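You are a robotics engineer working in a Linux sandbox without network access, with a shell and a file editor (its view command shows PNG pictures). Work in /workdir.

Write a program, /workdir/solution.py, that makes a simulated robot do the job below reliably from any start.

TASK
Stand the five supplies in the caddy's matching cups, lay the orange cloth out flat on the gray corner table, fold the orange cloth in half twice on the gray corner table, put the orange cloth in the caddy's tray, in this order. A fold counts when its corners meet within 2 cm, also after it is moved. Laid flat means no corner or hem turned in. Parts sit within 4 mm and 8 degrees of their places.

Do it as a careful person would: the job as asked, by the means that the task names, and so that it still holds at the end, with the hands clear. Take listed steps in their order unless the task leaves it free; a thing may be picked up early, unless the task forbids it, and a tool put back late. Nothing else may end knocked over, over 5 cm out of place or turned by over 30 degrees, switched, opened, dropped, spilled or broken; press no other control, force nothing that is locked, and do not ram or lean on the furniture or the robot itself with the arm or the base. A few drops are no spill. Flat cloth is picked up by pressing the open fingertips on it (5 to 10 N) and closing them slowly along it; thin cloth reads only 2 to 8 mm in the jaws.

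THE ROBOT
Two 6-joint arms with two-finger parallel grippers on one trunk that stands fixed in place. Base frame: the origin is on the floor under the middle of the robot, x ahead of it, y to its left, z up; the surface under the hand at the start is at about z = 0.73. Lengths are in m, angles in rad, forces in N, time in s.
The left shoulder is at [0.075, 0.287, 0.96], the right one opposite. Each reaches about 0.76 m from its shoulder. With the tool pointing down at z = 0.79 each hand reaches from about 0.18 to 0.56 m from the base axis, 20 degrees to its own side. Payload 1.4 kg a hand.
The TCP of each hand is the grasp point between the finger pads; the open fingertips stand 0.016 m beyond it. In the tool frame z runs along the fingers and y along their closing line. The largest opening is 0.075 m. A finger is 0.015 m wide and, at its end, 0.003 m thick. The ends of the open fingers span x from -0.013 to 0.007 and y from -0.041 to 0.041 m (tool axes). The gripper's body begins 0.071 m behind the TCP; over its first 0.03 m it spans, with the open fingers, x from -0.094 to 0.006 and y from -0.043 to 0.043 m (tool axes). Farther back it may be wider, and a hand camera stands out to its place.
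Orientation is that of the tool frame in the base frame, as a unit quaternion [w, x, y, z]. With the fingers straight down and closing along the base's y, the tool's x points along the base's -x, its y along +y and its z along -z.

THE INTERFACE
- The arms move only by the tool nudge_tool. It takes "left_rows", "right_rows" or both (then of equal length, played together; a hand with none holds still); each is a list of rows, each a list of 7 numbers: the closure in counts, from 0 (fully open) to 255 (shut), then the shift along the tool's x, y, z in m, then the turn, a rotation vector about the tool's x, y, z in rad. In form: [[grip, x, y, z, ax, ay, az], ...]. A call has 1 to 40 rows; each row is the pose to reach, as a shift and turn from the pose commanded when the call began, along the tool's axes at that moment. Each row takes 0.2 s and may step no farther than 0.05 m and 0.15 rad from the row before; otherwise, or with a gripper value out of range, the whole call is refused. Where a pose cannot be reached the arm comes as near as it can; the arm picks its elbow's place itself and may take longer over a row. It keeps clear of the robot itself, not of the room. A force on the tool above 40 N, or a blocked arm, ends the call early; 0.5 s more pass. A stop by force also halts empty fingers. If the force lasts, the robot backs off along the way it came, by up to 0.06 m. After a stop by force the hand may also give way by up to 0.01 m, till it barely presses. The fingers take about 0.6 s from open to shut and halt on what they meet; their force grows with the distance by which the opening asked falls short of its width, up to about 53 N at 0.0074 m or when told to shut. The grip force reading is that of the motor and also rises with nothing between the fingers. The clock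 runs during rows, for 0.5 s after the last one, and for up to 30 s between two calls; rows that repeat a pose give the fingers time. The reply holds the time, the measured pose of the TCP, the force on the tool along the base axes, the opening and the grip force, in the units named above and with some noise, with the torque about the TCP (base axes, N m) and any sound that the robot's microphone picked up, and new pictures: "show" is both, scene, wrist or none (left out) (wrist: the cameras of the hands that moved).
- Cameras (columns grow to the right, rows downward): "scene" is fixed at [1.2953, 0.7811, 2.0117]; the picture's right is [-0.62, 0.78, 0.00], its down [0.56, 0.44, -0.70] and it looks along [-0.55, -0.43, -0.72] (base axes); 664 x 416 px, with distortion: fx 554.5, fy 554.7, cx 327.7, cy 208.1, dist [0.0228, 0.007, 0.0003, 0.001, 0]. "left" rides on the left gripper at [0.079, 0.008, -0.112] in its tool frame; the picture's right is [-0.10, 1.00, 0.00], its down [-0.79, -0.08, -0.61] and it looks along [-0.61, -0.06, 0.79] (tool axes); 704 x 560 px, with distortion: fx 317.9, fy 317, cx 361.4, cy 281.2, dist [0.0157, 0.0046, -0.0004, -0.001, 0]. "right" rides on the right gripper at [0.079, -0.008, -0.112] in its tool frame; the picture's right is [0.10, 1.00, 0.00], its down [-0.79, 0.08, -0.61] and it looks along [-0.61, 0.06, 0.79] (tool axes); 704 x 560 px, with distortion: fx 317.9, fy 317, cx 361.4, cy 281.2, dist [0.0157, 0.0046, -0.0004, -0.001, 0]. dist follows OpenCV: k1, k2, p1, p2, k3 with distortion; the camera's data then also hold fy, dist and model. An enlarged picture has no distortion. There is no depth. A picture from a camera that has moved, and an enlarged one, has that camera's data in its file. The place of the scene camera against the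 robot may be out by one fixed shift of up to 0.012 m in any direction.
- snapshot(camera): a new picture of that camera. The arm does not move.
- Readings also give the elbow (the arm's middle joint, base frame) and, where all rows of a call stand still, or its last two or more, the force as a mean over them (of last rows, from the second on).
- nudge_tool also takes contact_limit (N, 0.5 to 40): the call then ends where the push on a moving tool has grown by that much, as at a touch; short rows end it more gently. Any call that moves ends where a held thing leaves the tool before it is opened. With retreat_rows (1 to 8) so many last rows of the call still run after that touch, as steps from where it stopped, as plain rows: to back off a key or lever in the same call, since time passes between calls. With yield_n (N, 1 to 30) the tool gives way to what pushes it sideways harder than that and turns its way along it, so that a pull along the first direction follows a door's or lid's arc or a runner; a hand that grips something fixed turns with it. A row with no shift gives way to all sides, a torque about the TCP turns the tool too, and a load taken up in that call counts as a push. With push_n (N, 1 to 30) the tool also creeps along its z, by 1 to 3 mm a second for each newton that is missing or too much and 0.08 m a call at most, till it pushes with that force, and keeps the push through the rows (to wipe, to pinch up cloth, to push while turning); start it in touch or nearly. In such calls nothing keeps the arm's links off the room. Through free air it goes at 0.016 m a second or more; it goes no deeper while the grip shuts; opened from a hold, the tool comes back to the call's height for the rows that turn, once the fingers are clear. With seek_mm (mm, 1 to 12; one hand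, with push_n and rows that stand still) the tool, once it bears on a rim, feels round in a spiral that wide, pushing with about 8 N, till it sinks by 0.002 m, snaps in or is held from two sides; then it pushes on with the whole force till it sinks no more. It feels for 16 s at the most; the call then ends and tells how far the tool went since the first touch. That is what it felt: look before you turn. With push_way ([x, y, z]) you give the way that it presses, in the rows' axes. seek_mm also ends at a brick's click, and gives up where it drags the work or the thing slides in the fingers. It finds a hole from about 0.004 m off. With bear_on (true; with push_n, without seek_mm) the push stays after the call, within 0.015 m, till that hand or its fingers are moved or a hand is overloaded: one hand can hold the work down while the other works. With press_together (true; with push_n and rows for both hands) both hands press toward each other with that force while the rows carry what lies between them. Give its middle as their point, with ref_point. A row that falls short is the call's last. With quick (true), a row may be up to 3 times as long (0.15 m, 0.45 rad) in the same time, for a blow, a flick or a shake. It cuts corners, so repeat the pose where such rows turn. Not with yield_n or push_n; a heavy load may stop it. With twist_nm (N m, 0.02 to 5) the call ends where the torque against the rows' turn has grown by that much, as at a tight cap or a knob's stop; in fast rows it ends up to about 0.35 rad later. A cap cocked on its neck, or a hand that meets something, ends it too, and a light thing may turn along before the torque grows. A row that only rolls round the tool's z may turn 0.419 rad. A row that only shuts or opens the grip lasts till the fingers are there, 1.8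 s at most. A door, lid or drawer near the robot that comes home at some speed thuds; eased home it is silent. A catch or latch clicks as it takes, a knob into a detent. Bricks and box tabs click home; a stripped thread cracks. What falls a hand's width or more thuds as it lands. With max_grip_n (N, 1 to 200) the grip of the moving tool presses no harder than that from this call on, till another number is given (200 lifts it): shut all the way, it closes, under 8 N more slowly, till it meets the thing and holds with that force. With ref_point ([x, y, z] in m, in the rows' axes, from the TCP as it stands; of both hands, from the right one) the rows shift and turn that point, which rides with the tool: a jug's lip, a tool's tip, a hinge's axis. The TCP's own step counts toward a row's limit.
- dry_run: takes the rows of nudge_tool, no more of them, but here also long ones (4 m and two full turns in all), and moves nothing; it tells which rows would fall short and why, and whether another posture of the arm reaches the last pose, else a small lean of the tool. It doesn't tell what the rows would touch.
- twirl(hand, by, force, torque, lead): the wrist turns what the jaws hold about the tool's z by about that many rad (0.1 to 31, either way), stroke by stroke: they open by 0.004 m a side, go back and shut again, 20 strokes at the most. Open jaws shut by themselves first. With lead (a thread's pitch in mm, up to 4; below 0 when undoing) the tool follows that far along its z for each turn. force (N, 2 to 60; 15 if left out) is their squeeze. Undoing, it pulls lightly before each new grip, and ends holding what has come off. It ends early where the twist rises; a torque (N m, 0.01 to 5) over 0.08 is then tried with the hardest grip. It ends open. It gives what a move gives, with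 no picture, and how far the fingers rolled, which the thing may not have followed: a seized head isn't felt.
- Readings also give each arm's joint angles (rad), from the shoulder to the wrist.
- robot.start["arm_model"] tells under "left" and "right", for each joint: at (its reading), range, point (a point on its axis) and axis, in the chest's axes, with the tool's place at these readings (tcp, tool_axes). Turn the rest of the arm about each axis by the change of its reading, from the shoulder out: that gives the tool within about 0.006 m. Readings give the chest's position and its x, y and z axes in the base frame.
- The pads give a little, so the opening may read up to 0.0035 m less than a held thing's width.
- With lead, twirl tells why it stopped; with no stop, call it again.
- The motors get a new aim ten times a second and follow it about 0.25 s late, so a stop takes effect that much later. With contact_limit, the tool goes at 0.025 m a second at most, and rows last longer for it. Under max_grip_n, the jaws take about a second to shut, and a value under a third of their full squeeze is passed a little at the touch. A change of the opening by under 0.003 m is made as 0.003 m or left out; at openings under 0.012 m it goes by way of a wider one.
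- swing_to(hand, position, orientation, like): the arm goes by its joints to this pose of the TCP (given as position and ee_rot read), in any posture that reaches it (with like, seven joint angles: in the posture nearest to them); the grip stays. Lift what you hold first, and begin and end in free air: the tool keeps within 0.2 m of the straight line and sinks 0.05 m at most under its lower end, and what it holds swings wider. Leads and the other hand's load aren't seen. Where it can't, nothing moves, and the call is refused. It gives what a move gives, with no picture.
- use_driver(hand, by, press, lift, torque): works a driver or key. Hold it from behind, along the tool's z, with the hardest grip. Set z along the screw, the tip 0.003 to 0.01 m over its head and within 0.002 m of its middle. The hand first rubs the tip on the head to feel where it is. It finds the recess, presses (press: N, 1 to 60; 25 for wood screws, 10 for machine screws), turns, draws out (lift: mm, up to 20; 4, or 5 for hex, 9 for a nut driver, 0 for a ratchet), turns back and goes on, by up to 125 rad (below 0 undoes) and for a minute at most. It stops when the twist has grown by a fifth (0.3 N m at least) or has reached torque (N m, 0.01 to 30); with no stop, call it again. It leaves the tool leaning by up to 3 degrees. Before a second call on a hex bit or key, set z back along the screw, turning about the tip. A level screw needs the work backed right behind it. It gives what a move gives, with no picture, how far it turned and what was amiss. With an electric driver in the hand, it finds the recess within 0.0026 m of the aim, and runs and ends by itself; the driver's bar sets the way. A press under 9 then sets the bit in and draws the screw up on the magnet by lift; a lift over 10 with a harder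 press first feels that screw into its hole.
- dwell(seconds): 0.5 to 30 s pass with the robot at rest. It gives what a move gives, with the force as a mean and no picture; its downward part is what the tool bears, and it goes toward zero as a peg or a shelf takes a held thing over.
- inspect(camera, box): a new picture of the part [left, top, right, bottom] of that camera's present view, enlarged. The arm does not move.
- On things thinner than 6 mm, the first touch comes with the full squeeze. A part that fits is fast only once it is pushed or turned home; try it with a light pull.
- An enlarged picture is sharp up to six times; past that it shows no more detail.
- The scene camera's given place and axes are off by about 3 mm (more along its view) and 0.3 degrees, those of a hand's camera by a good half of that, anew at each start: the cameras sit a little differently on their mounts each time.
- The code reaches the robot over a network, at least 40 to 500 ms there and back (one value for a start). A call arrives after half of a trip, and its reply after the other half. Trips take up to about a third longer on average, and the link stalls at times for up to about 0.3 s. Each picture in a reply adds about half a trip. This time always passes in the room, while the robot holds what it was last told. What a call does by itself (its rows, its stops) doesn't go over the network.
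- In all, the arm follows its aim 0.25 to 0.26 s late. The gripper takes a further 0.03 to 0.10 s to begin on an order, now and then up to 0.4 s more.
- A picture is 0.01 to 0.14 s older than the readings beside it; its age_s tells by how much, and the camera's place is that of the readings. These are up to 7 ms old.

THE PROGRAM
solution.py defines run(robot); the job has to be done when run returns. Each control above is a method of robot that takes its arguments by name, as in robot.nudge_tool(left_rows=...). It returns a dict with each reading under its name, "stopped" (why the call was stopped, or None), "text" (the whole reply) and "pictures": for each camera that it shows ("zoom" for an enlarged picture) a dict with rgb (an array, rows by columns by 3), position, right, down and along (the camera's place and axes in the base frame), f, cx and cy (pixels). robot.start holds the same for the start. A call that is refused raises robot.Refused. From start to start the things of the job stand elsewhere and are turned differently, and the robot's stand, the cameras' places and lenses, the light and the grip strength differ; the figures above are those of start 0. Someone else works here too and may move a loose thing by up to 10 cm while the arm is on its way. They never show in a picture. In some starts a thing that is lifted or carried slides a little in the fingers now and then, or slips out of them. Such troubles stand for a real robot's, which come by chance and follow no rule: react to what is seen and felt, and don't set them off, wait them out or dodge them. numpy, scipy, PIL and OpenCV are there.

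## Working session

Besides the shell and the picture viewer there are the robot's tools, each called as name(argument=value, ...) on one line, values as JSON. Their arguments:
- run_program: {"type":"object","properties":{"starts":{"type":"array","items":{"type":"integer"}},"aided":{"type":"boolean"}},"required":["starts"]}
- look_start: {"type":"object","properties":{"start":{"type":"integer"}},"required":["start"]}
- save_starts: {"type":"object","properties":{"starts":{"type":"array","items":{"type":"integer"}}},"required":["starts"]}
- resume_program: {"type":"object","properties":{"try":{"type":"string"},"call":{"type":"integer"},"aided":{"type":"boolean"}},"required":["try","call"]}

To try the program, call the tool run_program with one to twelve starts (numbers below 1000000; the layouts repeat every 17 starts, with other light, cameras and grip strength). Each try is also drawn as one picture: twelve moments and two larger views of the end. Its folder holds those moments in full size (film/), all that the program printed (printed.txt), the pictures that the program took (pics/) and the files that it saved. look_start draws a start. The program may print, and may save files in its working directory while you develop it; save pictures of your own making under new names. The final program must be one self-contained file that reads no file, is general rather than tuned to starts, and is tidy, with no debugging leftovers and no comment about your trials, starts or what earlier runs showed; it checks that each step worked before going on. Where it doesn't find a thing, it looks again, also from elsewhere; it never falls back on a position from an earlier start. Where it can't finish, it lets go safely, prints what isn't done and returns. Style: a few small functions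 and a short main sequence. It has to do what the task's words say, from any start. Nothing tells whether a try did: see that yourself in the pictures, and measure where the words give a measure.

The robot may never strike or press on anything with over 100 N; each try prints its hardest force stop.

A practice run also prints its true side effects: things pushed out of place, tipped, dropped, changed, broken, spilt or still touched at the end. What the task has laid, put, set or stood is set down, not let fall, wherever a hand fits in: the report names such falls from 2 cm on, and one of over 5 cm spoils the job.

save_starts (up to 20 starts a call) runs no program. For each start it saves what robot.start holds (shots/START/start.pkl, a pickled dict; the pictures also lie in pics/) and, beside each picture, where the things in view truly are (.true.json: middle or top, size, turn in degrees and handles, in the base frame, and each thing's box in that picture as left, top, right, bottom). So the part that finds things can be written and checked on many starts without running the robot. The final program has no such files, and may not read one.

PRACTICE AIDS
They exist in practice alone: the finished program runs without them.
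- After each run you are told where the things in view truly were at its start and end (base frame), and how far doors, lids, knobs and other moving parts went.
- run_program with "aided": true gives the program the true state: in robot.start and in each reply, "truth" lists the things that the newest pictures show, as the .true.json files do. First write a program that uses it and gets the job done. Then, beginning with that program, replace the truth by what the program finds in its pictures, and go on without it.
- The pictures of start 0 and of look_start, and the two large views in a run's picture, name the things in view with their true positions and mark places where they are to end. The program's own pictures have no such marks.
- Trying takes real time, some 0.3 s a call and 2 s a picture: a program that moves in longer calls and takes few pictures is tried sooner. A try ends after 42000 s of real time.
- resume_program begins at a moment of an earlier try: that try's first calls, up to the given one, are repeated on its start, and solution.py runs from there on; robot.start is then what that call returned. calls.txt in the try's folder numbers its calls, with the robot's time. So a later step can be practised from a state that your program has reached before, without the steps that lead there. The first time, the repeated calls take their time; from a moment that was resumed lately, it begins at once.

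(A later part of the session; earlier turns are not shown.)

```bash
cd /workdir; ls; ls src dev; wc -l src/*.py dev/*.py
```

```text
dev
pics
runs
shots
solution.py
src
start0
dev:
cal.pkl
core.py
dbg.py
exp1.py
exp10.py
exp11.py
exp12.py
exp2.py
exp3.py
exp4.py
exp5.py
exp6.py
exp7.py
exp8.py
exp9.py
fit3.pkl
free3.pkl
g1.py
lib0.py
lint.py
load.py
m1.py
m10.py
m11.py
m12.py
m2.py
m3.py
m4.py
m5.py
m6.py
m7.py
m8.py
m9.py
mk.sh
mock.py
ortho.py
prog.py
s1.png
s2.png
sheet.py
sim.py
sup.py
t1.py
t2.py
u1.py
u2.py
u3.py
u4.py
u5.py
u6.py
u7.py
u8.py
u9.py
v1.py
v2.py
v3.py
v4.py
v5.py
w1.py
w2.py
w3.py
x1.py
x2.py
x3.py
x4.py

src:
a_base.py
b_find.py
c_plan.py
d_supplies.py
e_see.py
f_cloth.py
   570 src/a_base.py
   162 src/b_find.py
   109 src/c_plan.py
   234 src/d_supplies.py
    58 src/e_see.py
   121 src/f_cloth.py
    53 dev/core.py
    59 dev/dbg.py
    29 dev/exp1.py
    57 dev/exp10.py
    68 dev/exp11.py
    90 dev/exp12.py
    28 dev/exp2.py
    44 dev/exp3.py
    58 dev/exp4.py
    64 dev/exp5.py
    18 dev/exp6.py
    49 dev/exp7.py
    82 dev/exp8.py
    16 dev/exp9.py
    21 dev/g1.py
    75 dev/lib0.py
     7 dev/lint.py
    16 dev/load.py
    16 dev/m1.py
    58 dev/m10.py
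     9 dev/m11.py
    17 dev/m12.py
    84 dev/m2.py
    38 dev/m3.py
    36 dev/m4.py
    15 dev/m5.py
     7 dev/m6.py
    11 dev/m7.py
    15 dev/m8.py
    55 dev/m9.py
     9 dev/mock.py
    22 dev/ortho.py
  1254 dev/prog.py
    15 dev/sheet.py
    41 dev/sim.py
    24 dev/sup.py
    15 dev/t1.py
    15 dev/t2.py
    10 dev/u1.py
    13 dev/u2.py
    23 dev/u3.py
    20 dev/u4.py
    17 dev/u5.py
    11 dev/u6.py
     6 dev/u7.py
    17 dev/u8.py
    11 dev/u9.py
    20 dev/v1.py
    15 dev/v2.py
    30 dev/v3.py
    15 dev/v4.py
     7 dev/v5.py
    11 dev/w1.py
    24 dev/w2.py
    10 dev/w3.py
    12 dev/x1.py
    13 dev/x2.py
    15 dev/x3.py
    15 dev/x4.py
  4159 total
```

```bash
cd /workdir; cat src/a_base.py
```

```text
"""Stands five supplies in a caddy's cups, lays a cloth flat, folds it twice and puts it in the caddy's tray.

Everything is found with the hand cameras. The caddy doubles as the calibration target of both arms.
A pose is a pair (position, axes as the columns of a matrix) in the base frame.
"""
import copy
import itertools

import cv2
import numpy as np
from scipy.linalg import block_diag
from scipy.ndimage import gaussian_filter1d, map_coordinates
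from scipy.optimize import least_squares
from scipy.spatial import ConvexHull
from scipy.spatial.transform import Rotation

TABLE = .73
TRANSIT = TABLE + .2
UP = np.array([0., 0., 1.])
FULL_OPENING = .075
FINGERTIP = .016
CAMERA = np.array([.079, 0, -.112])
HUES = dict(red=(2, 14, .3), yellow=(52, 12, .4), green=(125, 38, .15),  # hue, spread, least saturation
            teal=(186, 17, .2), blue=(218, 16, .3), purple=(266, 24, .25))


class Failed(Exception):
    """A step did not work."""


# ---------------------------------------------------------------- geometry

def turn(vector):
    return Rotation.from_rotvec(vector).as_matrix()


def turn_of(matrix):
    return Rotation.from_matrix(matrix).as_rotvec()


def norm(v):
    return np.linalg.norm(v, axis=-1)


def unit(v):
    return v / (norm(v)[..., None] + 1e-12)


def way(heading):
    return np.array([np.cos(heading), np.sin(heading), 0.])


def heading_of(v):
    return np.arctan2(v[1], v[0])


def level(point, z):
    return np.array([point[0], point[1], z])


def hand_axes(heading, tilt=0.):
    """Tool axes with the fingers down, leaning toward `heading` by `tilt`, and the camera behind them."""
    return turn(heading * UP) @ np.diag([-1., 1., -1.]) @ turn([0, -tilt, 0])


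def frame_of(axis, side):
    """Axes with z along `axis` and y as near to `side` as can be."""
    x = unit(np.cross(side, axis))
    return np.transpose([x, np.cross(unit(axis), x), unit(axis)])


def raised(pose, by):
    return pose[0] + by * UP, pose[1]


def twisted(pose, twist):
    return pose[0] + twist[:3], turn(twist[3:]) @ pose[1]


def between(a, b, share):
    return a[0] + share * (b[0] - a[0]), a[1] @ turn(share * turn_of(a[1].T @ b[1]))


def apart(a, b):
    """How far two poses differ, a turn of 1 rad counting as 6 cm."""
    return norm(a[0] - b[0]) + .06 * norm(turn_of(a[1].T @ b[1]))


def lever(point, pivot):
    """Maps a small shift and turn about `pivot` to the twist that it gives at `point`."""
    return np.block([[np.eye(3), np.cross(point - pivot, np.eye(3))], [np.zeros((3, 3)), np.eye(3)]])


def cross_entropy(score, mean, cov, floor, rounds, count=600):
    """Maximises score(samples, round) by refitting a Gaussian to its best samples."""
    rng = np.random.default_rng(0)
    for step in range(rounds):
        samples = rng.multivariate_normal(mean, cov, count)
        best = samples[np.argsort(-score(samples, step))[:count // 25]]
        mean, cov = best.mean(0), 1.5 * np.cov(best.T) + np.diag(np.square(floor))
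    return mean


# ---------------------------------------------------------------- the robot

def box(x, y, z):
    return np.array(list(itertools.product(x, y, z)))


def hand_parts(opening):
    """The corners of the hand's convex parts in the tool frame: fingertips, finger roots, plate, motors and camera."""
    knuckle = box((-.035, .007), (0, .008), [-.012])
    tip = np.r_[box((-.013, .005), (0, .003), [FINGERTIP]), knuckle]
    root = np.r_[knuckle, box((-.098, .007), (0, .025), (-.05, -.06))]
    return [(part + [0, opening / 2, 0]) * [1, side, 1] for part in (tip, root) for side in (1, -1)] + [
        box((-.098, .007), (-.045, .045), (-.061, -.1)), box((-.11, .02), (-.065, .065), (-.13, -.22)),
        np.r_[CAMERA + box((-.012, .012), (-.02, .02), (-.012, .012)), box([0], (-.02, .02), (-.085, -.125))]]


class Arm:
    """One arm: its kinematics, its latest readings and how far these are from the truth."""
    JOINTS = [0, 1, 3, 4, 5, 6]
    MASSES = np.array([1.4, 1., .45, .4, .7])
    SAG = np.array([0, .4, .4, 8, 13, 0]) * 1e-3
    STIFFNESS = np.array([80, 80, 80, 20, 10, 10])
    BACKLASH = np.array([1.7, .4, 0, .3, .5, .8]) * 1e-3

    def __init__(self, side, start, errors):
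        model, chest = start['arm_model'][side], np.array(start['chest position'])
        self.side, self.errors = side, errors
        self.zero, self.limits, points, axes = (np.array(model[k])[self.JOINTS] for k in ('at', 'range', 'point', 'axis'))
        self.points, self.axes = points + chest, unit(axes)
        self.tool = model['tcp'] + chest, Rotation.from_matrix(np.transpose(model['tool_axes'])).as_matrix()
        self.limits[2, 0] = .38  # keeps the elbow from straightening
        self.shoulder, self.opening = self.points[0], FULL_OPENING
        self.q, self.last_way = self.zero, np.zeros(6)
        self.read(start)

    def read(self, reply):
        q = np.array(reply[self.side + '_joint angles'])[self.JOINTS]
        self.last_way = np.where(abs(q - self.q) > .002, np.sign(q - self.q), self.last_way)
        self.q, self.width, self.push = q, reply[self.side + '_width'], reply[self.side + '_wrist_force'][2]
        w, *xyz = reply[self.side + '_ee_rot']
        self.reading = np.array(reply[self.side + '_position']), Rotation.from_quat([*xyz, w]).as_matrix()

    def chain(self, q):
        """The tool's pose, and a point on and the direction of each joint's axis."""
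        axes, shift, points, lines = np.eye(3), np.zeros(3), [], []
        for line, point, angle in zip(self.axes, self.points, q - self.zero):
            points.append(axes @ point + shift)
            lines.append(axes @ line)
            axes = axes @ cv2.Rodrigues(line * angle)[0]
            shift = points[-1] - axes @ point
        return (axes @ self.tool[0] + shift, axes @ self.tool[1]), np.array(points), np.array(lines)

    def solve(self, pose, q=None, margin=.07):
        """Joint angles that reach the pose (near q, if that is given), or None."""
        if q is None:
            swing = heading_of(pose[0] - self.shoulder) - heading_of(self.tool[0] - self.shoulder)
            q = np.r_[self.zero[0] + swing * self.axes[0, 2], .6, 1.4, 1., self.zero[4], 0]
        for _ in range(25):
            (p, axes), points, lines = self.chain(q)
            miss = np.r_[pose[0] - p, cv2.Rodrigues(pose[1] @ axes.T)[0].ravel()]
            if abs(miss).max() < 5e-4:
                return q
            jacobian = np.c_[np.cross(lines, p - points), lines]
            step = np.linalg.solve(jacobian @ jacobian.T + 2e-4 * np.eye(6), jacobian @ miss)
            q = np.clip(q + step * min(1, .6 / abs(step).max()), self.limits[:, 0] + margin, self.limits[:, 1] - margin)
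        return None

    def reaches(self, pose, margin=.1):
        """Whether the tool can truly be brought to the pose, with the joints so far from their ends."""
        q = self.solve(pose, margin=0)
        return q is not None and self.solve(twisted(pose, -self.error_at(q)), q, margin) is not None

    def leaned(self, pose):
        """The pose with the fingers swung outward just enough to be in reach."""
        axis = np.cross(way(heading_of(pose[0] - self.shoulder)), UP)
        options = ((pose[0], turn(angle * axis) @ pose[1]) for angle in np.arange(0, 1, .1))
        return next((option for option in options if self.reaches(option, .12)), pose)

    def route(self, pose, height):
        """Poses that lead straight up to `height`, across as the joints would go, and straight down to the pose."""
        ends = [[self.leaned((level(p, max(p[2], z)), axes)) for z in (min(p[2] + .04, height), height)] for p, axes in (self.pose, pose)]
        a, b = (self.solve(end[1], margin=0) for end in ends)
        across = [] if a is None or b is None else [self.chain(a + share * (b - a))[0] for share in (.25, .5, .75)]
        stops = ends[0] + [self.leaned((level(p, max(p[2], height)), axes)) for p, axes in across] + ends[1][::-1] + [pose]
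        return [b for a, b in zip([self.pose] + stops, stops) if apart(a, b) > .001] or [pose]

    def reading_after(self, turns):
        """What the reading will be once the joints have turned by so much."""
        (p, axes), (q, turned) = self.chain(self.q)[0], self.chain(self.q + turns)[0]
        return self.reading[0] + q - p, turned @ axes.T @ self.reading[1]

    def straining(self, force):
        """The reading to aim for so that the soft joints push on what the fingertips touch with this force."""
        (p, axes), points, lines = self.chain(self.q)
        return self.reading_after(np.cross(lines, p + FINGERTIP * axes[:, 2] - points) @ force / self.STIFFNESS)

    def steering(self, point, shift):
        """The reading that shifts a point riding with the hand: by the wrist alone if only x and y are given,
        and never by the elbow, which moves in jerks."""
        _, points, lines = self.chain(self.q)
        used = [0, 0, 0, 1, 1, 0] if len(shift) == 2 else [1, 1, 0, 1, 0, 0]
        return self.reading_after(shift @ np.linalg.pinv(np.cross(lines, point - points)[:, :len(shift)] * np.c_[used]))

    def shapes(self):
        p, axes = self.pose
        return [p + part @ axes.T for part in hand_parts(self.width)]

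    def error_model(self, q):
        """The twist from read to true pose is known + gain @ errors (joint offsets, then the arm's seat)."""
        (p, axes), points, lines = self.chain(q)
        jacobian = np.c_[np.cross(lines, p - points), lines].T
        centres = np.array([points[1:3].mean(0), points[2:4].mean(0), points[4], points[5], p + axes @ [-.03, 0, -.09]])
        load = [(np.cross(centres[max(j - 1, 0):] - points[j], -9.81 * UP) @ lines[j]) @ self.MASSES[max(j - 1, 0):]
                for j in range(6)]
        return jacobian @ (self.SAG * load - self.BACKLASH * self.last_way), np.c_[jacobian, lever(p, self.shoulder)]

    def error_at(self, q):
        known, gain = self.error_model(q)
        return known + gain @ self.errors

    @property
    def pose(self):
        return twisted(self.reading, self.error_at(self.q))

    def readings_for(self, poses):
        """What the readings will be when the tool truly is at these poses."""
        q, result = self.q, []
        for pose in poses:
            solved = self.solve(twisted(pose, -self.error_at(q)), q, 0)
            q = q if solved is None else solved
            result.append(twisted(pose, -self.error_at(q)))
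        return result

    def row(self, reading):
        p, axes = self.reading
        closure = 255 * np.clip(1 - self.opening / FULL_OPENING, 0, 1)
        return [float(x) for x in (closure, *(axes.T @ (reading[0] - p)), *turn_of(axes.T @ reading[1]))]


class Rig:
    """Both arms and one Kalman filter for the caddy's place (x, y, yaw) and the arms' errors."""
    ARM_SPREAD = [.012, .012, .012, .04, .04, .045, .015, .01, .006, .012, .018, .012]

    def __init__(self, robot):
        self.robot, self.supplies, self.soft = robot, new_supplies(), np.zeros((0, 3))
        self.state = np.zeros(27)
        self.cov = np.diag(np.r_[.02, .02, .1, self.ARM_SPREAD, self.ARM_SPREAD]) ** 2
        self.slots = dict(left=slice(3, 15), right=slice(15, 27))
        self.left, self.right = self.arms = [Arm(side, robot.start, self.state[slot]) for side, slot in self.slots.items()]
        for arm in self.arms:  # the tool's position, unlike its axes, is read to some millimetres
            self.update(self.gain(arm, arm.error_model(arm.q)[1])[:3], np.zeros(3), np.eye(3) * .006 ** 2)

    def gain(self, arm, part):
        whole = np.zeros((6, 27))
        whole[:, self.slots[arm.side]] = part
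        return whole

    def update(self, gain, surprise, noise):
        blend = self.cov @ gain.T @ np.linalg.inv(gain @ self.cov @ gain.T + noise)
        self.state += blend @ surprise
        self.cov -= blend @ gain @ self.cov
        return gain @ blend @ surprise

    @property
    def caddy(self):
        return level(self.state, TABLE), turn(self.state[2] * UP)

    def call(self, control, **arguments):
        reply = getattr(self.robot, control)(**arguments)
        for arm in self.arms:
            arm.read(reply)
        return reply

    def play(self, rows, **options):
        return self.call('nudge_tool', **{arm.side + '_rows': r for arm, r in rows.items()}, **options)

    def move(self, paths, step=.035, **options):
        """Takes each arm through its list of poses, all in step. Returns why that was cut short, or None."""
        marks = {arm: [arm.reading] + arm.readings_for(poses) for arm, poses in paths.items()}
        tracks = {arm: [] for arm in paths}
        for legs in zip(*(zip(m, m[1:]) for m in marks.values())):
            count = 1 + int(max(max(norm(b[0] - a[0]) / step, norm(turn_of(a[1].T @ b[1])) / .12) for a, b in legs))
            for arm, (a, b) in zip(paths, legs):
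                tracks[arm] += [between(a, b, (k + 1) / count) for k in range(count)]
        for first in range(0, len(tracks[arm]), 36):
            rows = {arm: [arm.row(r) for r in track[first:first + 36]] for arm, track in tracks.items()}
            stopped = self.play(rows, **options)['stopped']
            if stopped or any(norm(arm.reading[0] - track[:first + 36][-1][0]) > .03 for arm, track in tracks.items()):
                return stopped or 'fell short'

    def allows(self, paths):
        """Whether the robot would follow the paths without coming too near to itself."""
        rows = {arm.side + '_rows': [arm.row(r) for r in arm.readings_for(poses)] for arm, poses in paths.items()}
        try:
            return 'fall short' not in self.robot.dry_run(**rows)['text']
        except self.robot.Refused:
            return False

    def settle(self, targets, within=.002, tries=4):
        """Repeats small moves till the soft arms have truly arrived."""
        for _ in range(tries):
            off = {arm: [pose] for arm, pose in targets.items() if apart(arm.pose, pose) > within}
            if off:
                self.move(off, step=.02)

    def press(self, arms, force):
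        """Bears down with so many newtons more; with None, takes off whatever push the arms now have."""
        aims = {arm: arm.straining(UP * (max(arm.push, 0) if force is None else -force)) for arm in arms}
        return self.play({arm: [arm.row(between(arm.reading, aims[arm], k / 4)) for k in (1, 2, 3, 4)] for arm in arms})

    def set_fingers(self, arms, opening, rows=1, **options):
        plan = {arm: [] for arm in arms}
        for arm in arms:
            for arm.opening in np.linspace(arm.opening, opening, rows + 1)[1:]:
                plan[arm].append(arm.row(arm.reading))
        return self.play(plan, **options)

    def look(self, arm):
        return View(arm, self.play({arm: [arm.row(arm.reading)]}, show='wrist')['pictures'][arm.side])


class View:
    """A hand camera's picture, undistorted, with the hand's pose and a mask of what the hand leaves free."""

    def __init__(self, arm, picture):
        self.arm, self.reading, self.error = arm, arm.reading, arm.error_model(arm.q)
        self.correction = np.zeros(6)
        p, axes = arm.reading
        self.mount = (picture['position'] - p) @ axes, axes.T @ np.transpose([picture[k] for k in ('right', 'down', 'along')])
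        self.lens = np.array([[picture['f'], 0, picture['cx'] - .5],
                              [0, picture.get('fy', picture['f']), picture['cy'] - .5], [0, 0, 1]])
        self.rgb, self.whole = (cv2.undistort(image, self.lens, np.array(picture.get('dist', [0.] * 5)))
                               for image in (picture['rgb'], np.ones(picture['rgb'].shape[:2], np.uint8)))
        self.hand = [self.pixels(part) for part in hand_parts(arm.width)[:5]]
        self.free, self.maps = self.without([]).free, {}

    def without(self, shapes, hand=True):
        """The same view with these convex sets of points masked out, and its own hand too unless told otherwise."""
        view, free = copy.copy(self), self.whole.copy()
        ahead = self.pose[1] @ self.mount[1][:, 2]
        for pixels in hand * self.hand + [self.project(points) for points in shapes if ((points - self.eye) @ ahead).min() > .02]:
            cv2.fillConvexPoly(free, cv2.convexHull(pixels.round().astype(np.int32)), 0)
        view.free, view.maps = cv2.erode(free, np.ones((5, 5), np.uint8), borderValue=0), {}
        return view

    @property
    def pose(self):
        return twisted(self.reading, self.error[0] + self.error[1] @ self.arm.errors + self.correction)

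    @property
    def eye(self):
        p, axes = self.pose
        return p + axes @ self.mount[0]

    def pixels(self, local):
        seen = (local - self.mount[0]) @ self.mount[1] @ self.lens.T
        return seen[..., :2] / np.maximum(seen[..., 2:], .01)

    def project(self, points):
        p, axes = self.pose
        return self.pixels((points - p) @ axes)

    def ground(self, pixels, z=TABLE):
        """Where the pixels' rays meet the level plane at height z."""
        rays = np.c_[pixels, np.ones(len(pixels))] @ (self.pose[1] @ self.mount[1] @ np.linalg.inv(self.lens)).T
        return self.eye + rays * (z - self.eye[2]) / np.minimum(rays[:, 2:], -.05)

    def colour(self, name):
        """How surely each pixel has the named colour, from 0 to 1."""
        if name not in self.maps:
            smooth = cv2.GaussianBlur(self.rgb, (0, 0), .7).astype(np.float32) / 255
            h, s, v = cv2.split(cv2.cvtColor(smooth, cv2.COLOR_RGB2HSV))
            if name == 'white':
                pale = v * (1 - 1.5 * s)
                share = np.clip(2.5 * pale / np.median(pale[(s < .25) & (v > .25)]) - 2.6, 0, 1)
            elif name == 'orange':  # its saturation, with the table taken as neutral gray
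                h, s, v = cv2.split(cv2.cvtColor(smooth / np.median(smooth[(s < .25) & (v > .25)], 0), cv2.COLOR_RGB2HSV))
                share = s * (abs(h - 27) < 13) * (v > .65)
            else:
                hue, spread, saturation = HUES[name]
                share = np.exp(-(((h - hue + 180) % 360 - 180) / spread) ** 4)
                share *= np.clip((s - saturation) / .2, 0, 1) * np.clip(v / .08 - .5, 0, 1)
            self.maps[name] = share
        return self.maps[name] * self.free

    def layers(self, name, blur):
        """Red, green, blue and the share of the named colour or of a white label on it, blurred."""
        if (name, blur) not in self.maps:
            share = self.colour(name)
            share = np.maximum(share, .8 * self.colour('white') * cv2.dilate(share, np.ones((41, 41), np.uint8)))
            self.maps[name, blur] = cv2.GaussianBlur(np.float32(np.dstack([self.rgb, share])), (0, 0), .8 * blur)
        return self.maps[name, blur]


def sample(image, pixels):
    return map_coordinates(image, np.moveaxis(pixels[..., ::-1], -1, 0), order=1)


def plane(z, cell, low=(.1, -.9), high=(.9, .75)):
    """A grid of points on a level plane; its rows run along x."""
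    x, y = np.meshgrid(np.arange(low[0], high[0], cell), np.arange(low[1], high[1], cell), indexing='ij')
    return np.stack([x, y, np.full_like(x, z)], -1)


def look_at(point, heading, tilt, distance, lead=.28):
    """The pose from which the point is seen `lead` rad ahead of the fingers' direction."""
    axes = hand_axes(heading, tilt)
    return point - axes @ (CAMERA + distance * np.array([-np.sin(lead), 0, np.cos(lead)])), axes


# ---------------------------------------------------------------- the caddy

CUPS = dict(blue=(.0915, .0125), red=(.057, .010), yellow=(.012, .023), purple=(-.0375, .0145), white=(-.084, .020))
CUP_ROW, RIM, FLOOR = .102, .024, .004
PLATE, TRAY_END = (.107, .135), .065
CONTRAST = dict(green=(-.5, 1, -.5), blue=(0, -.7, 1), red=(1, -1, 0), yellow=(1, 0, -.3),
                purple=(.5, -.7, .7), white=(.5, 0, .5))


def caddy_outline(eye):
    """Points, tangents and colours of the caddy's silhouette and cup rims seen from `eye`, all in its own frame."""
    (x, y), found = PLATE, []
    corners = np.array([(-x, -y, 0), (x, -y, 0), (x, TRAY_END, 0), (x, y, 0), (-x, y, 0), (-x, TRAY_END, 0), (-x, -y, 0)])
    for a, b, height in zip(corners, corners[1:], (RIM, RIM, FLOOR, FLOOR, FLOOR, RIM)):
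        along = unit(b - a)
        facing = (eye - a) @ np.cross(along, UP) > 0
        for point in a + np.arange(.015, norm(b - a) - .01, .008)[:, None] * along:
            if not (facing and point[1] == -y and abs(point[0]) < .07):  # the label breaks this edge
                found.append((point + UP * (.0015 if facing else height - .0005), along, 'green'))
    for name, (x, radius) in CUPS.items():
        for out in map(way, np.arange(20) * np.pi / 10):
            found.append(([x, CUP_ROW, RIM - .0005] + out * (radius + .0011), np.cross(UP, out), name))
    return map(np.array, zip(*found))


def search_caddy(view):
    """The caddy's rough x, y and yaw by matching its plan against the view, and how well that matches."""
    cell = .005
    grid = plane(TABLE + .015, cell)
    pixels = view.project(grid)
    layers = [2 * view.colour('green') - view.free, sum(view.colour(name) for name in CUPS if name != 'white')]
    seen = np.float32([sample(layer, pixels) for layer in layers])
    patch, results = plane(0, cell, (-.2, -.2), (.2025, .2025)), []
    for yaw in np.arange(-np.pi, np.pi, .07):
        x, y, _ = np.moveaxis(patch @ turn(yaw * UP), -1, 0)
        outside = np.maximum(abs(x) - PLATE[0], abs(y) - PLATE[1])
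        cups = np.any([np.hypot(x - at, y - CUP_ROW) < radius + .008 for at, radius in CUPS.values()], 0)
        plan = np.float32([(outside < 0) * ~cups * 1. - (outside > 0) * (outside < .025), 3. * cups])
        match = sum(cv2.filter2D(a, -1, b, borderType=cv2.BORDER_CONSTANT) for a, b in zip(seen, plan))
        results.append((match.max() / (outside < 0).sum(), *grid.reshape(-1, 3)[match.argmax(), :2], yaw))
    return max(results)


def fit_caddy(view, caddy, cov):
    """The twist of the hand that lays the caddy's outline on the picture, and its covariance; or None."""
    origin, axes = caddy
    p, hand = view.pose
    points, tangents, names = caddy_outline((view.eye - origin) @ axes)
    points, tangents, edge = points @ axes.T + origin, tangents @ axes.T, names == 'green'

    def seen(places, twists):
        return view.pixels((places - p - twists[..., None, :3]) @ turn(twists[..., 3:]) @ hand)

    across = .006 * np.cross(tangents[edge], UP)

    def overlap(twists, step):
        blur = lambda image: cv2.GaussianBlur(image, (0, 0), max(6 - step, 1.5))
        green = blur(view.colour('green') - .5 * view.free)
        total = (sample(green, seen(points[edge] - across, twists)) - sample(green, seen(points[edge] + across, twists))).sum(1)
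        for name in CUPS:
            total += sample(blur(view.colour(name)), seen(points[names == name], twists)).sum(1) * (.6 if name == 'white' else 2)
        return total - .5 * (twists @ np.linalg.inv(cov) * twists).sum(1)

    twist = cross_entropy(overlap, np.zeros(6), cov, [.0007] * 3 + [.002] * 3, 8)
    weights, prior = np.array([CONTRAST[name] for name in names]), np.linalg.cholesky(np.linalg.inv(4 * cov)).T
    for reach in 6, 4, 3, 2.5:
        at = seen(points, twist)
        along = unit(seen(points + 1e-4 * tangents, twist) - at)
        targets, normals, ok = trace(view, at, along, reach, weights, ~edge)

        def misses(x):
            return ((seen(points, x) - targets) * normals).sum(1)[ok]

        fit = least_squares(lambda x: np.r_[misses(x), .5 * prior @ x], twist, loss='cauchy', f_scale=max(.4, reach / 8), x_scale=.01)
        twist = fit.x
    good = abs(misses(twist)) < 1.2
    visible = sample(view.free, at) > .9
    if good.sum() < max(30, .45 * visible.sum()) or (~edge[ok] & good).sum() < .15 * (visible & ~edge).sum():
        return None
    return twist, .6 ** 2 * np.linalg.inv(fit.jac.T @ fit.jac)


def trace(view, at, along, reach, weights=None, ridge=None):
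    """Looks across each point of an outline for any edge nearby, or for a falling edge or a ridge of weighted colours."""
    normals = along[:, ::-1] * [-1, 1]
    offsets = np.arange(-reach - 4, reach + 4.01, .125)
    line = at[:, None] + normals[:, None] * offsets[:, None]
    image = view.rgb.astype(np.float32)
    values = sum(cv2.remap(image, np.float32(line + k * along[:, None]), None, cv2.INTER_CUBIC) for k in (-1, 0, 1)) / 3
    slope, bend = 8 * gaussian_filter1d(values, 7, 1, 1), 64 * gaussian_filter1d(values, 10, 1, 2)
    strength = norm(slope) if weights is None else -(np.where(ridge[:, None, None], bend, slope) * weights[:, None]).sum(2)
    strength = strength[:, 32:-32]
    best = strength.argmax(1)
    ok = (strength.max(1) > 3) & (best > 0) & (best < strength.shape[1] - 1) & (sample(view.free, line).min(1) > 0)
    return at + normals * offsets[32 + best, None], normals, ok


def sight_caddy(rig, views, in_front=()):
    """Refines the filter and the views' own poses by the caddy in them, searching the first anew if that has moved."""
    noise = np.diag([.001] * 3 + [.0025] * 3) ** 2
    place, cov = rig.state[:3], rig.cov.copy()
    in_front = [*in_front, *(s.surface(s.in_cup(rig.caddy)) for s in rig.supplies if s.done)]
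    for anew in (False, True) if place.any() else (True,):
        if anew:
            match, *place = search_caddy(views[0])
            if match < .3:
                return False
            cov[:3], cov[:, :3] = 0, 0
            cov[:3, :3] = np.diag([.012, .012, .07]) ** 2
        origin, sightings = level(place, TABLE), []
        for view in views:
            gain = rig.gain(view.arm, view.error[1])
            gain[:, :3] = -lever(view.pose[0], origin)[:, [0, 1, 5]]
            expected = gain @ cov @ gain.T + noise
            clear = view.without(in_front + [shape for other in rig.arms if other is not view.arm for shape in other.shapes()])
            fit = fit_caddy(clear, (origin, turn(place[2] * UP)), expected + 4 * noise)
            if fit and (anew or fit[0] @ np.linalg.solve(expected + fit[1], fit[0]) < 40):
                sightings.append((view, gain, fit[0], noise + fit[1]))
        if sightings:
            seen, gains, twists, noises = zip(*sightings)
            rig.state[:3], rig.cov = place, cov
            explained = rig.update(np.concatenate(gains), np.concatenate(twists), block_diag(*noises))
            for view, correction in zip(seen, twists - explained.reshape(-1, 6)):
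                view.correction = correction
            return True
    return False


def visit(rig, arm, poses):
    """Takes the arm to the first of the poses that it can reach; tells whether there was one."""
    for pose in poses:
        path = arm.reaches(pose, .07) and {arm: arm.route(pose, TRANSIT)}
        if path and rig.allows(path):
            rig.move(path, step=.045)
            return True
    return False


def park(rig, *arms):
    """Raises the hands and takes them to their own sides."""
    homes = {arm: (np.array([.28, 1.4 * arm.shoulder[1], 1.02]), hand_axes(0)) for arm in arms}
    rig.move({arm: [arm.leaned((level(arm.pose[0], max(arm.pose[0][2], .96)), arm.pose[1])), homes[arm]] for arm in arms}, step=.045)


def calibrate(rig, arm):
    """Views the caddy from several sides, till its place and this arm's errors are known."""
    sightings = 0
    for swing, tilt, shift in (0, .2, 0), (.9, .15, .15), (-.9, .15, -.15), (0, .6, .3), (.5, .45, -.3), (-.5, .45, 0), (0, 0, 0):
        point = rig.caddy[0] if rig.state[:3].any() else np.array([.42, -.18 + shift, TABLE])
        heading = heading_of(point - arm.shoulder)
        if visit(rig, arm, (look_at(point, heading + swing * less, tilt + more, .37)
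                            for less in (1, .6) for more in (0, .2, -.2, -.4, .4))):
            sightings += sight_caddy(rig, [rig.look(arm)])
        if sightings == 4:
            return
    if sightings < 2:
        raise Failed('the caddy was not found')
```

```bash
cd /workdir; cat src/b_find.py src/c_plan.py
```

```text
# ---------------------------------------------------------------- finding the supplies

BEVEL = .001


class Supply:
    """A round body with a cap. Its place is six numbers: its middle, then its axis toward the cap."""

    def __init__(self, name, colour, length, radius, seam, cap_radius, grip):
        self.name, self.colour, self.radius, self.half = name, colour, radius, length / 2
        self.seam, self.grip = seam - self.half, grip - self.half
        self.sections = ([(-self.half, self.half, radius)] if cap_radius == radius else
                         [(-self.half, self.seam, radius), (self.seam, self.half, cap_radius)])
        self.place, self.done = None, False

    def resting(self, point, heading=None, z=TABLE + .003):
        """Its place when it stands at the point, or lies there with its cap toward `heading`."""
        return np.r_[level(point, z + self.half), UP] if heading is None else np.r_[level(point, z + self.radius), way(heading)]

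    def in_cup(self, caddy):
        return self.resting(caddy[0] + caddy[1] @ [CUPS[self.colour][0], CUP_ROW, 0], z=TABLE + FLOOR)

    def surface(self, place):
        """Points that cover its sides."""
        out = np.array([way(angle) for angle in np.arange(16) * np.pi / 8])
        points = [h * UP + radius * out for low, high, radius in self.sections for h in np.linspace(low, high, 2 + int((high - low) / .006))]
        return place[:3] + np.concatenate(points) @ body_axes(place).T

    def outline(self, places, eye):
        """For each place, the silhouette of each section as a loop of points."""
        middle, axis = places[:, None, :3], unit(places[:, None, 3:])
        along = ((eye - middle) * axis).sum(2, keepdims=True)
        near = eye - middle - along * axis
        arc, side, loops = np.linspace(-.9, .9, 9)[:, None], np.linspace(.07, .93, 7)[:, None], []
        for low, high, radius in self.sections:
            edge = np.arccos(np.minimum(radius / norm(near), 1))[..., None]
            end = lambda faces_eye: np.where(faces_eye, np.pi - (np.pi - edge) * arc, edge * arc)
            angle = np.concatenate([end(along < low), edge + 0 * side, end(along > high)[:, ::-1], 0 * side - edge], 1)
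            low, high = (at + sign * BEVEL * np.minimum(1, abs(along - at) / norm(near)[..., None]) for at, sign in ((low, 1), (high, -1)))
            height = low + (high - low) * np.r_[0 * arc, side, 0 * arc + 1, side[::-1]]
            loops.append(middle + height * axis + radius * (np.cos(angle) * unit(near) + np.sin(angle) * np.cross(axis, unit(near))))
        return np.stack(loops, 1)

    def match(self, view, places, blur):
        """How well the view's colours and edges bear out each place: up to 1, and 0 where nothing can be seen."""
        layers = view.layers(self.colour, blur)
        loops = view.project(self.outline(places, view.eye))
        along = np.roll(loops, -1, 2) - np.roll(loops, 1, 2)
        out = unit(along)[..., ::-1] * [-1, 1] * blur
        core = (loops + loops.mean(2, keepdims=True)) / 2
        inner, outer, core, free = (cv2.remap(image, np.float32(at).reshape(len(places), -1, 2), None, cv2.INTER_LINEAR) for image, at in
                                    ((layers, loops - out), (layers, loops + out), (layers, core), (view.free, loops)))
        step = norm(inner[..., :3] - outer[..., :3])
        value = .45 * step / (step + 25) + .5 * (inner[..., 3] - outer[..., 3]) + .3 * core[..., 3] - .25
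        weight = norm(along).reshape(len(places), -1)
        return 2 * (value * weight * free).sum(1) / weight.sum(1)

    def fit(self, views, place, cov, blurs):
        """The place near the given one that fits the views best, and its match in each."""
        prior = np.linalg.inv(cov)

        def score(places, step):
            off = places - place
            return sum(self.match(view, places, blurs[step]) for view in views) - .004 * (off @ prior * off).sum(1)

        found = cross_entropy(score, place, cov, [.0002] * 3 + [.003] * 3, len(blurs), 400)
        root, loops = np.linalg.cholesky(prior).T, lambda view, x: view.project(self.outline(x[None], view.eye))[0]
        for reach in 4, 3, 2:
            edges = [trace(view, at.reshape(-1, 2), unit(np.roll(at, -1, 1) - np.roll(at, 1, 1)).reshape(-1, 2), reach)
                     for view in views for at in [loops(view, found)]]

            def misses(x):
                off = [((loops(view, x).reshape(-1, 2) - at) * normals).sum(1)[ok] for view, (at, normals, ok) in zip(views, edges)]
                return np.r_[np.concatenate([np.sign(d) * np.sqrt(np.log1p((4 * d / reach) ** 2)) for d in off]), root @ (x - place)]

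            found = least_squares(misses, found, x_scale=np.sqrt(np.diag(cov)), max_nfev=8).x
        found[3:] = unit(found[3:])
        return found, np.array([self.match(view, found[None], 1.5)[0] for view in views])

    def seam_depth(self, view, place):
        """How dark a line shows where the cap's seam would be."""
        near = unit(np.cross(place[3:], np.cross(view.eye - place[:3], place[3:])))
        ring = self.radius * turn(np.linspace(-.7, .7, 9)[:, None] * place[3:]) @ near
        pixels = view.project(place[:3] + ring + (self.seam + np.arange(-.006, .006, .0005))[:, None, None] * place[3:])
        bright = (sample(np.float32(view.rgb.max(2)), pixels) * sample(view.free, pixels)).mean(1)
        return (np.minimum(bright[:-10], bright[10:]) - bright[5:-5]).max()

    def find(self, views, caddy):
        """Searches the views for it, standing or lying, and notes its place if it is there."""
        cell = .005
        grid = plane(TABLE + .018, cell)
        votes, count = 0, .7
        for view in views:
            pixels = view.project(grid)
            votes, count = votes + sample(view.colour(self.colour), pixels), count + sample(view.free, pixels)
        votes = np.float32(votes / count * (norm((grid - self.in_cup(caddy)[:3])[..., :2]) > self.radius + .015))
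        peaks = cv2.GaussianBlur(votes, (0, 0), .7 * self.radius / cell) - cv2.GaussianBlur(votes, (0, 0), 3 * self.radius / cell)
        results = []
        for _ in range(6 if self.colour == 'white' else 2):
            peak = grid.reshape(-1, 3)[peaks.argmax()]
            peaks[norm(grid - peak) < .04] = 0
            around = peak + plane(0, .006, (-.024, -.024), (.025, .025)).reshape(-1, 3)
            for headings in [None], np.arange(0, np.pi, .26):
                places = np.array([self.resting(point, heading) for point in around for heading in headings])
                scores = sum(self.match(view, places, 3) for view in views)
                results.append((scores.max(), places[scores.argmax()]))
        cov = np.diag([.005, .005, .004, .1, .1, .1]) ** 2
        fits = [self.fit(views, place, cov, (3, 3, 2, 2, 1.5, 1.5)) for _, place in sorted(results, key=lambda r: -r[0])[:2]]
        place, scores = max(fits, key=lambda fit: fit[1].sum())
        if (scores > .5).sum() >= 2:
            self.place = self.checked(views, place)[0]

    def checked(self, views, place):
        """Its place near the given one, with the cap's end told anew if it lies, and its match."""
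        lean = .012 if place[5] > .995 else .05
        cov = np.diag([.006, .006, .003, lean, lean, lean]) ** 2
        axes = [UP] if place[5] > .995 else [place[3:]] if place[5] > .6 else [place[3:], -place[3:]]
        fits = [self.fit(views, np.r_[place[:3], axis], cov, (4, 3, 3, 2, 2, 1.5)) for axis in axes]
        return max(fits, key=lambda fit: fit[1].sum() if len(self.sections) > 1 else sum(self.seam_depth(v, fit[0]) for v in views))


def body_axes(place):
    return frame_of(place[3:], way(heading_of(place[3:]) + np.pi / 2))


def new_supplies():
    return [Supply('oil bottle', 'blue', .070, .0105, .0515, .0065, .044),
            Supply('grease jar', 'yellow', .045, .021, .030, .021, .040),
            Supply('needle tube', 'red', .075, .008, .056, .008, .062),
            Supply('alcohol bottle', 'white', .095, .018, .077, .0113, .067),
            Supply('glue stick', 'purple', .085, .0125, .0665, .0125, .072)]


def soft_heap(views, caddy):
    """Points that fill what every view shows as teal cloth."""
    grid = np.concatenate([plane(z, .012).reshape(-1, 3) for z in np.arange(TABLE + .01, TABLE + .13, .015)])
    teal = sum(sample(cv2.morphologyEx(v.colour('teal'), cv2.MORPH_CLOSE, np.ones((15, 15))), v.project(grid)) for v in views)
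    seen = sum(sample(v.free, v.project(grid)) for v in views)
    return grid[(seen > 1) & (teal > .8 * seen) & (norm((grid - caddy[0])[:, :2]) > .19)]


def survey(rig, first=None):
    """Looks at one part of the table after another till every supply that is not in its cup has been seen."""
    arm, views = rig.right, []
    arm.opening = 0
    spots = [first] * (first is not None) + [(.44, -.5), (.29, -.53), rig.caddy[0], (.56, -.28), (.42, .08), (.3, -.7)]
    for spot in spots:
        point = level(spot, TABLE + .03)
        for swing in -.9, .9:
            heading = heading_of(point - arm.shoulder)
            if visit(rig, arm, (look_at(point, heading + swing * less, tilt, distance)
                                for less in (1, .6) for distance in (.4, .34) for tilt in (.2, .05, .35, .5, -.15))):
                views.append(rig.look(arm))
        for supply in rig.supplies:
            if not supply.done and len(views) > 1:
                supply.find(views[-6:], rig.caddy)
        if all(s.done or s.place is not None for s in rig.supplies):
            break
    if not len(rig.soft):
        rig.soft = soft_heap(views, rig.caddy)


# ---------------------------------------------------------------- planning the grips

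def in_hand(pose, place):
    return np.r_[(place[:3] - pose[0]) @ pose[1], place[3:] @ pose[1]]


def in_room(pose, held):
    return np.r_[pose[0] + pose[1] @ held[:3], pose[1] @ held[3:]]


def holding(place, held, spin):
    """The hand's pose when a supply that sits at `held` in the tool frame is at `place`, spun so far about its axis."""
    axes = body_axes(place) @ turn(spin * UP) @ frame_of(held[3:], [0, 1, 0]).T
    return place[:3] - axes @ held[:3], axes


def holdings(place, held):
    """The ways to hold it there: all round if it stands, else from above."""
    if place[5] > .9:
        return [holding(place, held, spin) for spin in np.arange(24) * np.pi / 12]
    return [min((holding(place, held, spin) for spin in (0, np.pi)), key=lambda pose: pose[1][2, 2])]


class Room:
    """What stands on the table, for a hand with the given opening to keep clear of."""

    def __init__(self, rig, opening, besides=None):
        (origin, axes), (x, y) = rig.caddy, PLATE
        corners = np.array([(-x, -y), (x, -y), (x, TRAY_END), (-x, TRAY_END), (-x, -y), (-x, CUP_ROW), (x, CUP_ROW)])
        walls = np.concatenate([np.linspace(corners[k], corners[k + 1], 30) for k in (0, 1, 2, 3, 5)])
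        self.supplies = [s.surface(s.in_cup(rig.caddy) if s.done else s.place) for s in rig.supplies
                         if s is not besides and (s.done or s.place is not None)]
        self.points = np.concatenate([rig.soft, origin + np.c_[walls, np.full(len(walls), RIM - .004)] @ axes.T, *self.supplies])
        self.give = .02 * (np.arange(len(self.points)) < len(rig.soft))
        parts = hand_parts(opening)
        self.faces = [np.unique(ConvexHull(part).equations.round(5), axis=0) for part in parts]
        self.corners = np.concatenate(parts[2:])

    def gap(self, pose):
        """The least gap between the hand and the table or anything on it."""
        p, axes = pose
        near = norm(self.points - p) < .25
        local = np.c_[(self.points[near] - p) @ axes, np.ones(near.sum())].T
        gaps = [((faces @ local).max(0) + self.give[near]).min(initial=1) for faces in self.faces]
        return min(*gaps, p[2] + (self.corners @ axes[2]).min() - TABLE - .008)


class Planner:
    """Chooses how the right hand takes one supply and where it sets it down, clear of everything else."""

    def __init__(self, rig, supply):
        self.rig, self.supply, self.opening = rig, supply, 2 * supply.radius + .016
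        self.room, (origin, axes) = Room(rig, self.opening, supply), rig.caddy
        spots = origin + np.array([(0, -.035, 0), (-.04, -.045, 0), (.04, -.045, 0), (0, 0, 0), (0, -.07, 0)]) @ axes.T
        self.spots = [spot for spot in spots if all(norm((other - spot)[:, :2]).min() > .06 for other in self.room.supplies)]

    def cost(self, pose):
        p, axes = pose
        reach = [norm((point - self.rig.right.shoulder)[:2]) for point in (p, p - .2 * axes[:, 2])]
        if reach[1] > max(.44, reach[0] + .02):  # the wrist would swing out over unseen ground
            return np.inf
        roll = 1 - axes[:2, 0] @ unit((self.rig.right.shoulder - p)[:2])
        return (max(0, .012 - self.room.gap(pose)) / .004) ** 2 + 6 * (1 + axes[2, 2]) + .3 * roll + 3 * apart((p, self.rig.right.pose[1]), pose)

    def cheapest(self, options, limit):
        """Of options that are tuples of poses, the cheapest one under the limit that the arm can reach."""
        arm = self.rig.right
        for cost, poses in sorted(((sum(map(self.cost, poses)), poses) for poses in options), key=lambda o: o[0]):
            if cost >= limit:
                break
            if all(arm.reaches(raised(pose, up)) for pose in poses for up in (.035, 0)):
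                if all(self.rig.allows({arm: arm.route(pose, TRANSIT)}) for pose in poses):
                    return cost, poses[0]
        return np.inf, None

    def grips(self, place, angle, along):
        """Poses that grip the supply `along` its axis from its middle, with the fingers at this angle to it."""
        axis = np.array([-np.sin(angle), 0, -np.cos(angle)])
        return [raised(pose, .005 * (place[5] <= .9)) for pose in holdings(place, np.r_[-along * axis, axis])]

    def releases(self, goal, held):
        supply, floor = self.supply, TABLE + FLOOR
        if goal == 'cup':
            return [(pose,) for pose in holdings(supply.in_cup(self.rig.caddy), held)]
        if goal == 'stand':
            return [(pose,) for spot in self.spots for pose in holdings(supply.resting(spot, z=floor), held)]
        places = [supply.resting(spot, heading, floor) for spot in self.spots for heading in np.arange(12) * np.pi / 6]
        return [(*holdings(place, held), *self.grips(place, -.8, supply.grip)) for place in places]

    def plan(self):
        """Cost, grip and goal: straight to the cup, else stood in the tray, else laid there the right way round."""
        supply, best = self.supply, (np.inf, None, None)
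        if supply.place[5] > .9:
            upright = [(angle, supply.grip) for angle in (0, .15, .3, .45, -.2, .6, .75)]
            stages = ('cup', upright, 0), ('stand', upright, 10)
        else:
            across = [(side * np.pi / 2 + tilt, along) for tilt in (0, .25, -.25, .5) for side in (1, -1) for along in (0, .015, -.015)]
            stages = ('stand', [(angle, supply.grip) for angle in (-.8, -.72, -.88)], 0), ('lay', across, 8)
        for goal, choices, detour in stages:
            for angle, along in choices:
                limit = min(best[0], 60) - detour
                taking, grip = self.cheapest(zip(self.grips(supply.place, angle, along)), limit)
                if grip:
                    leaving, release = self.cheapest(self.releases(goal, in_hand(grip, supply.place)), limit - taking)
                    if release:
                        best = taking + leaving + detour, grip, goal
        return best
```

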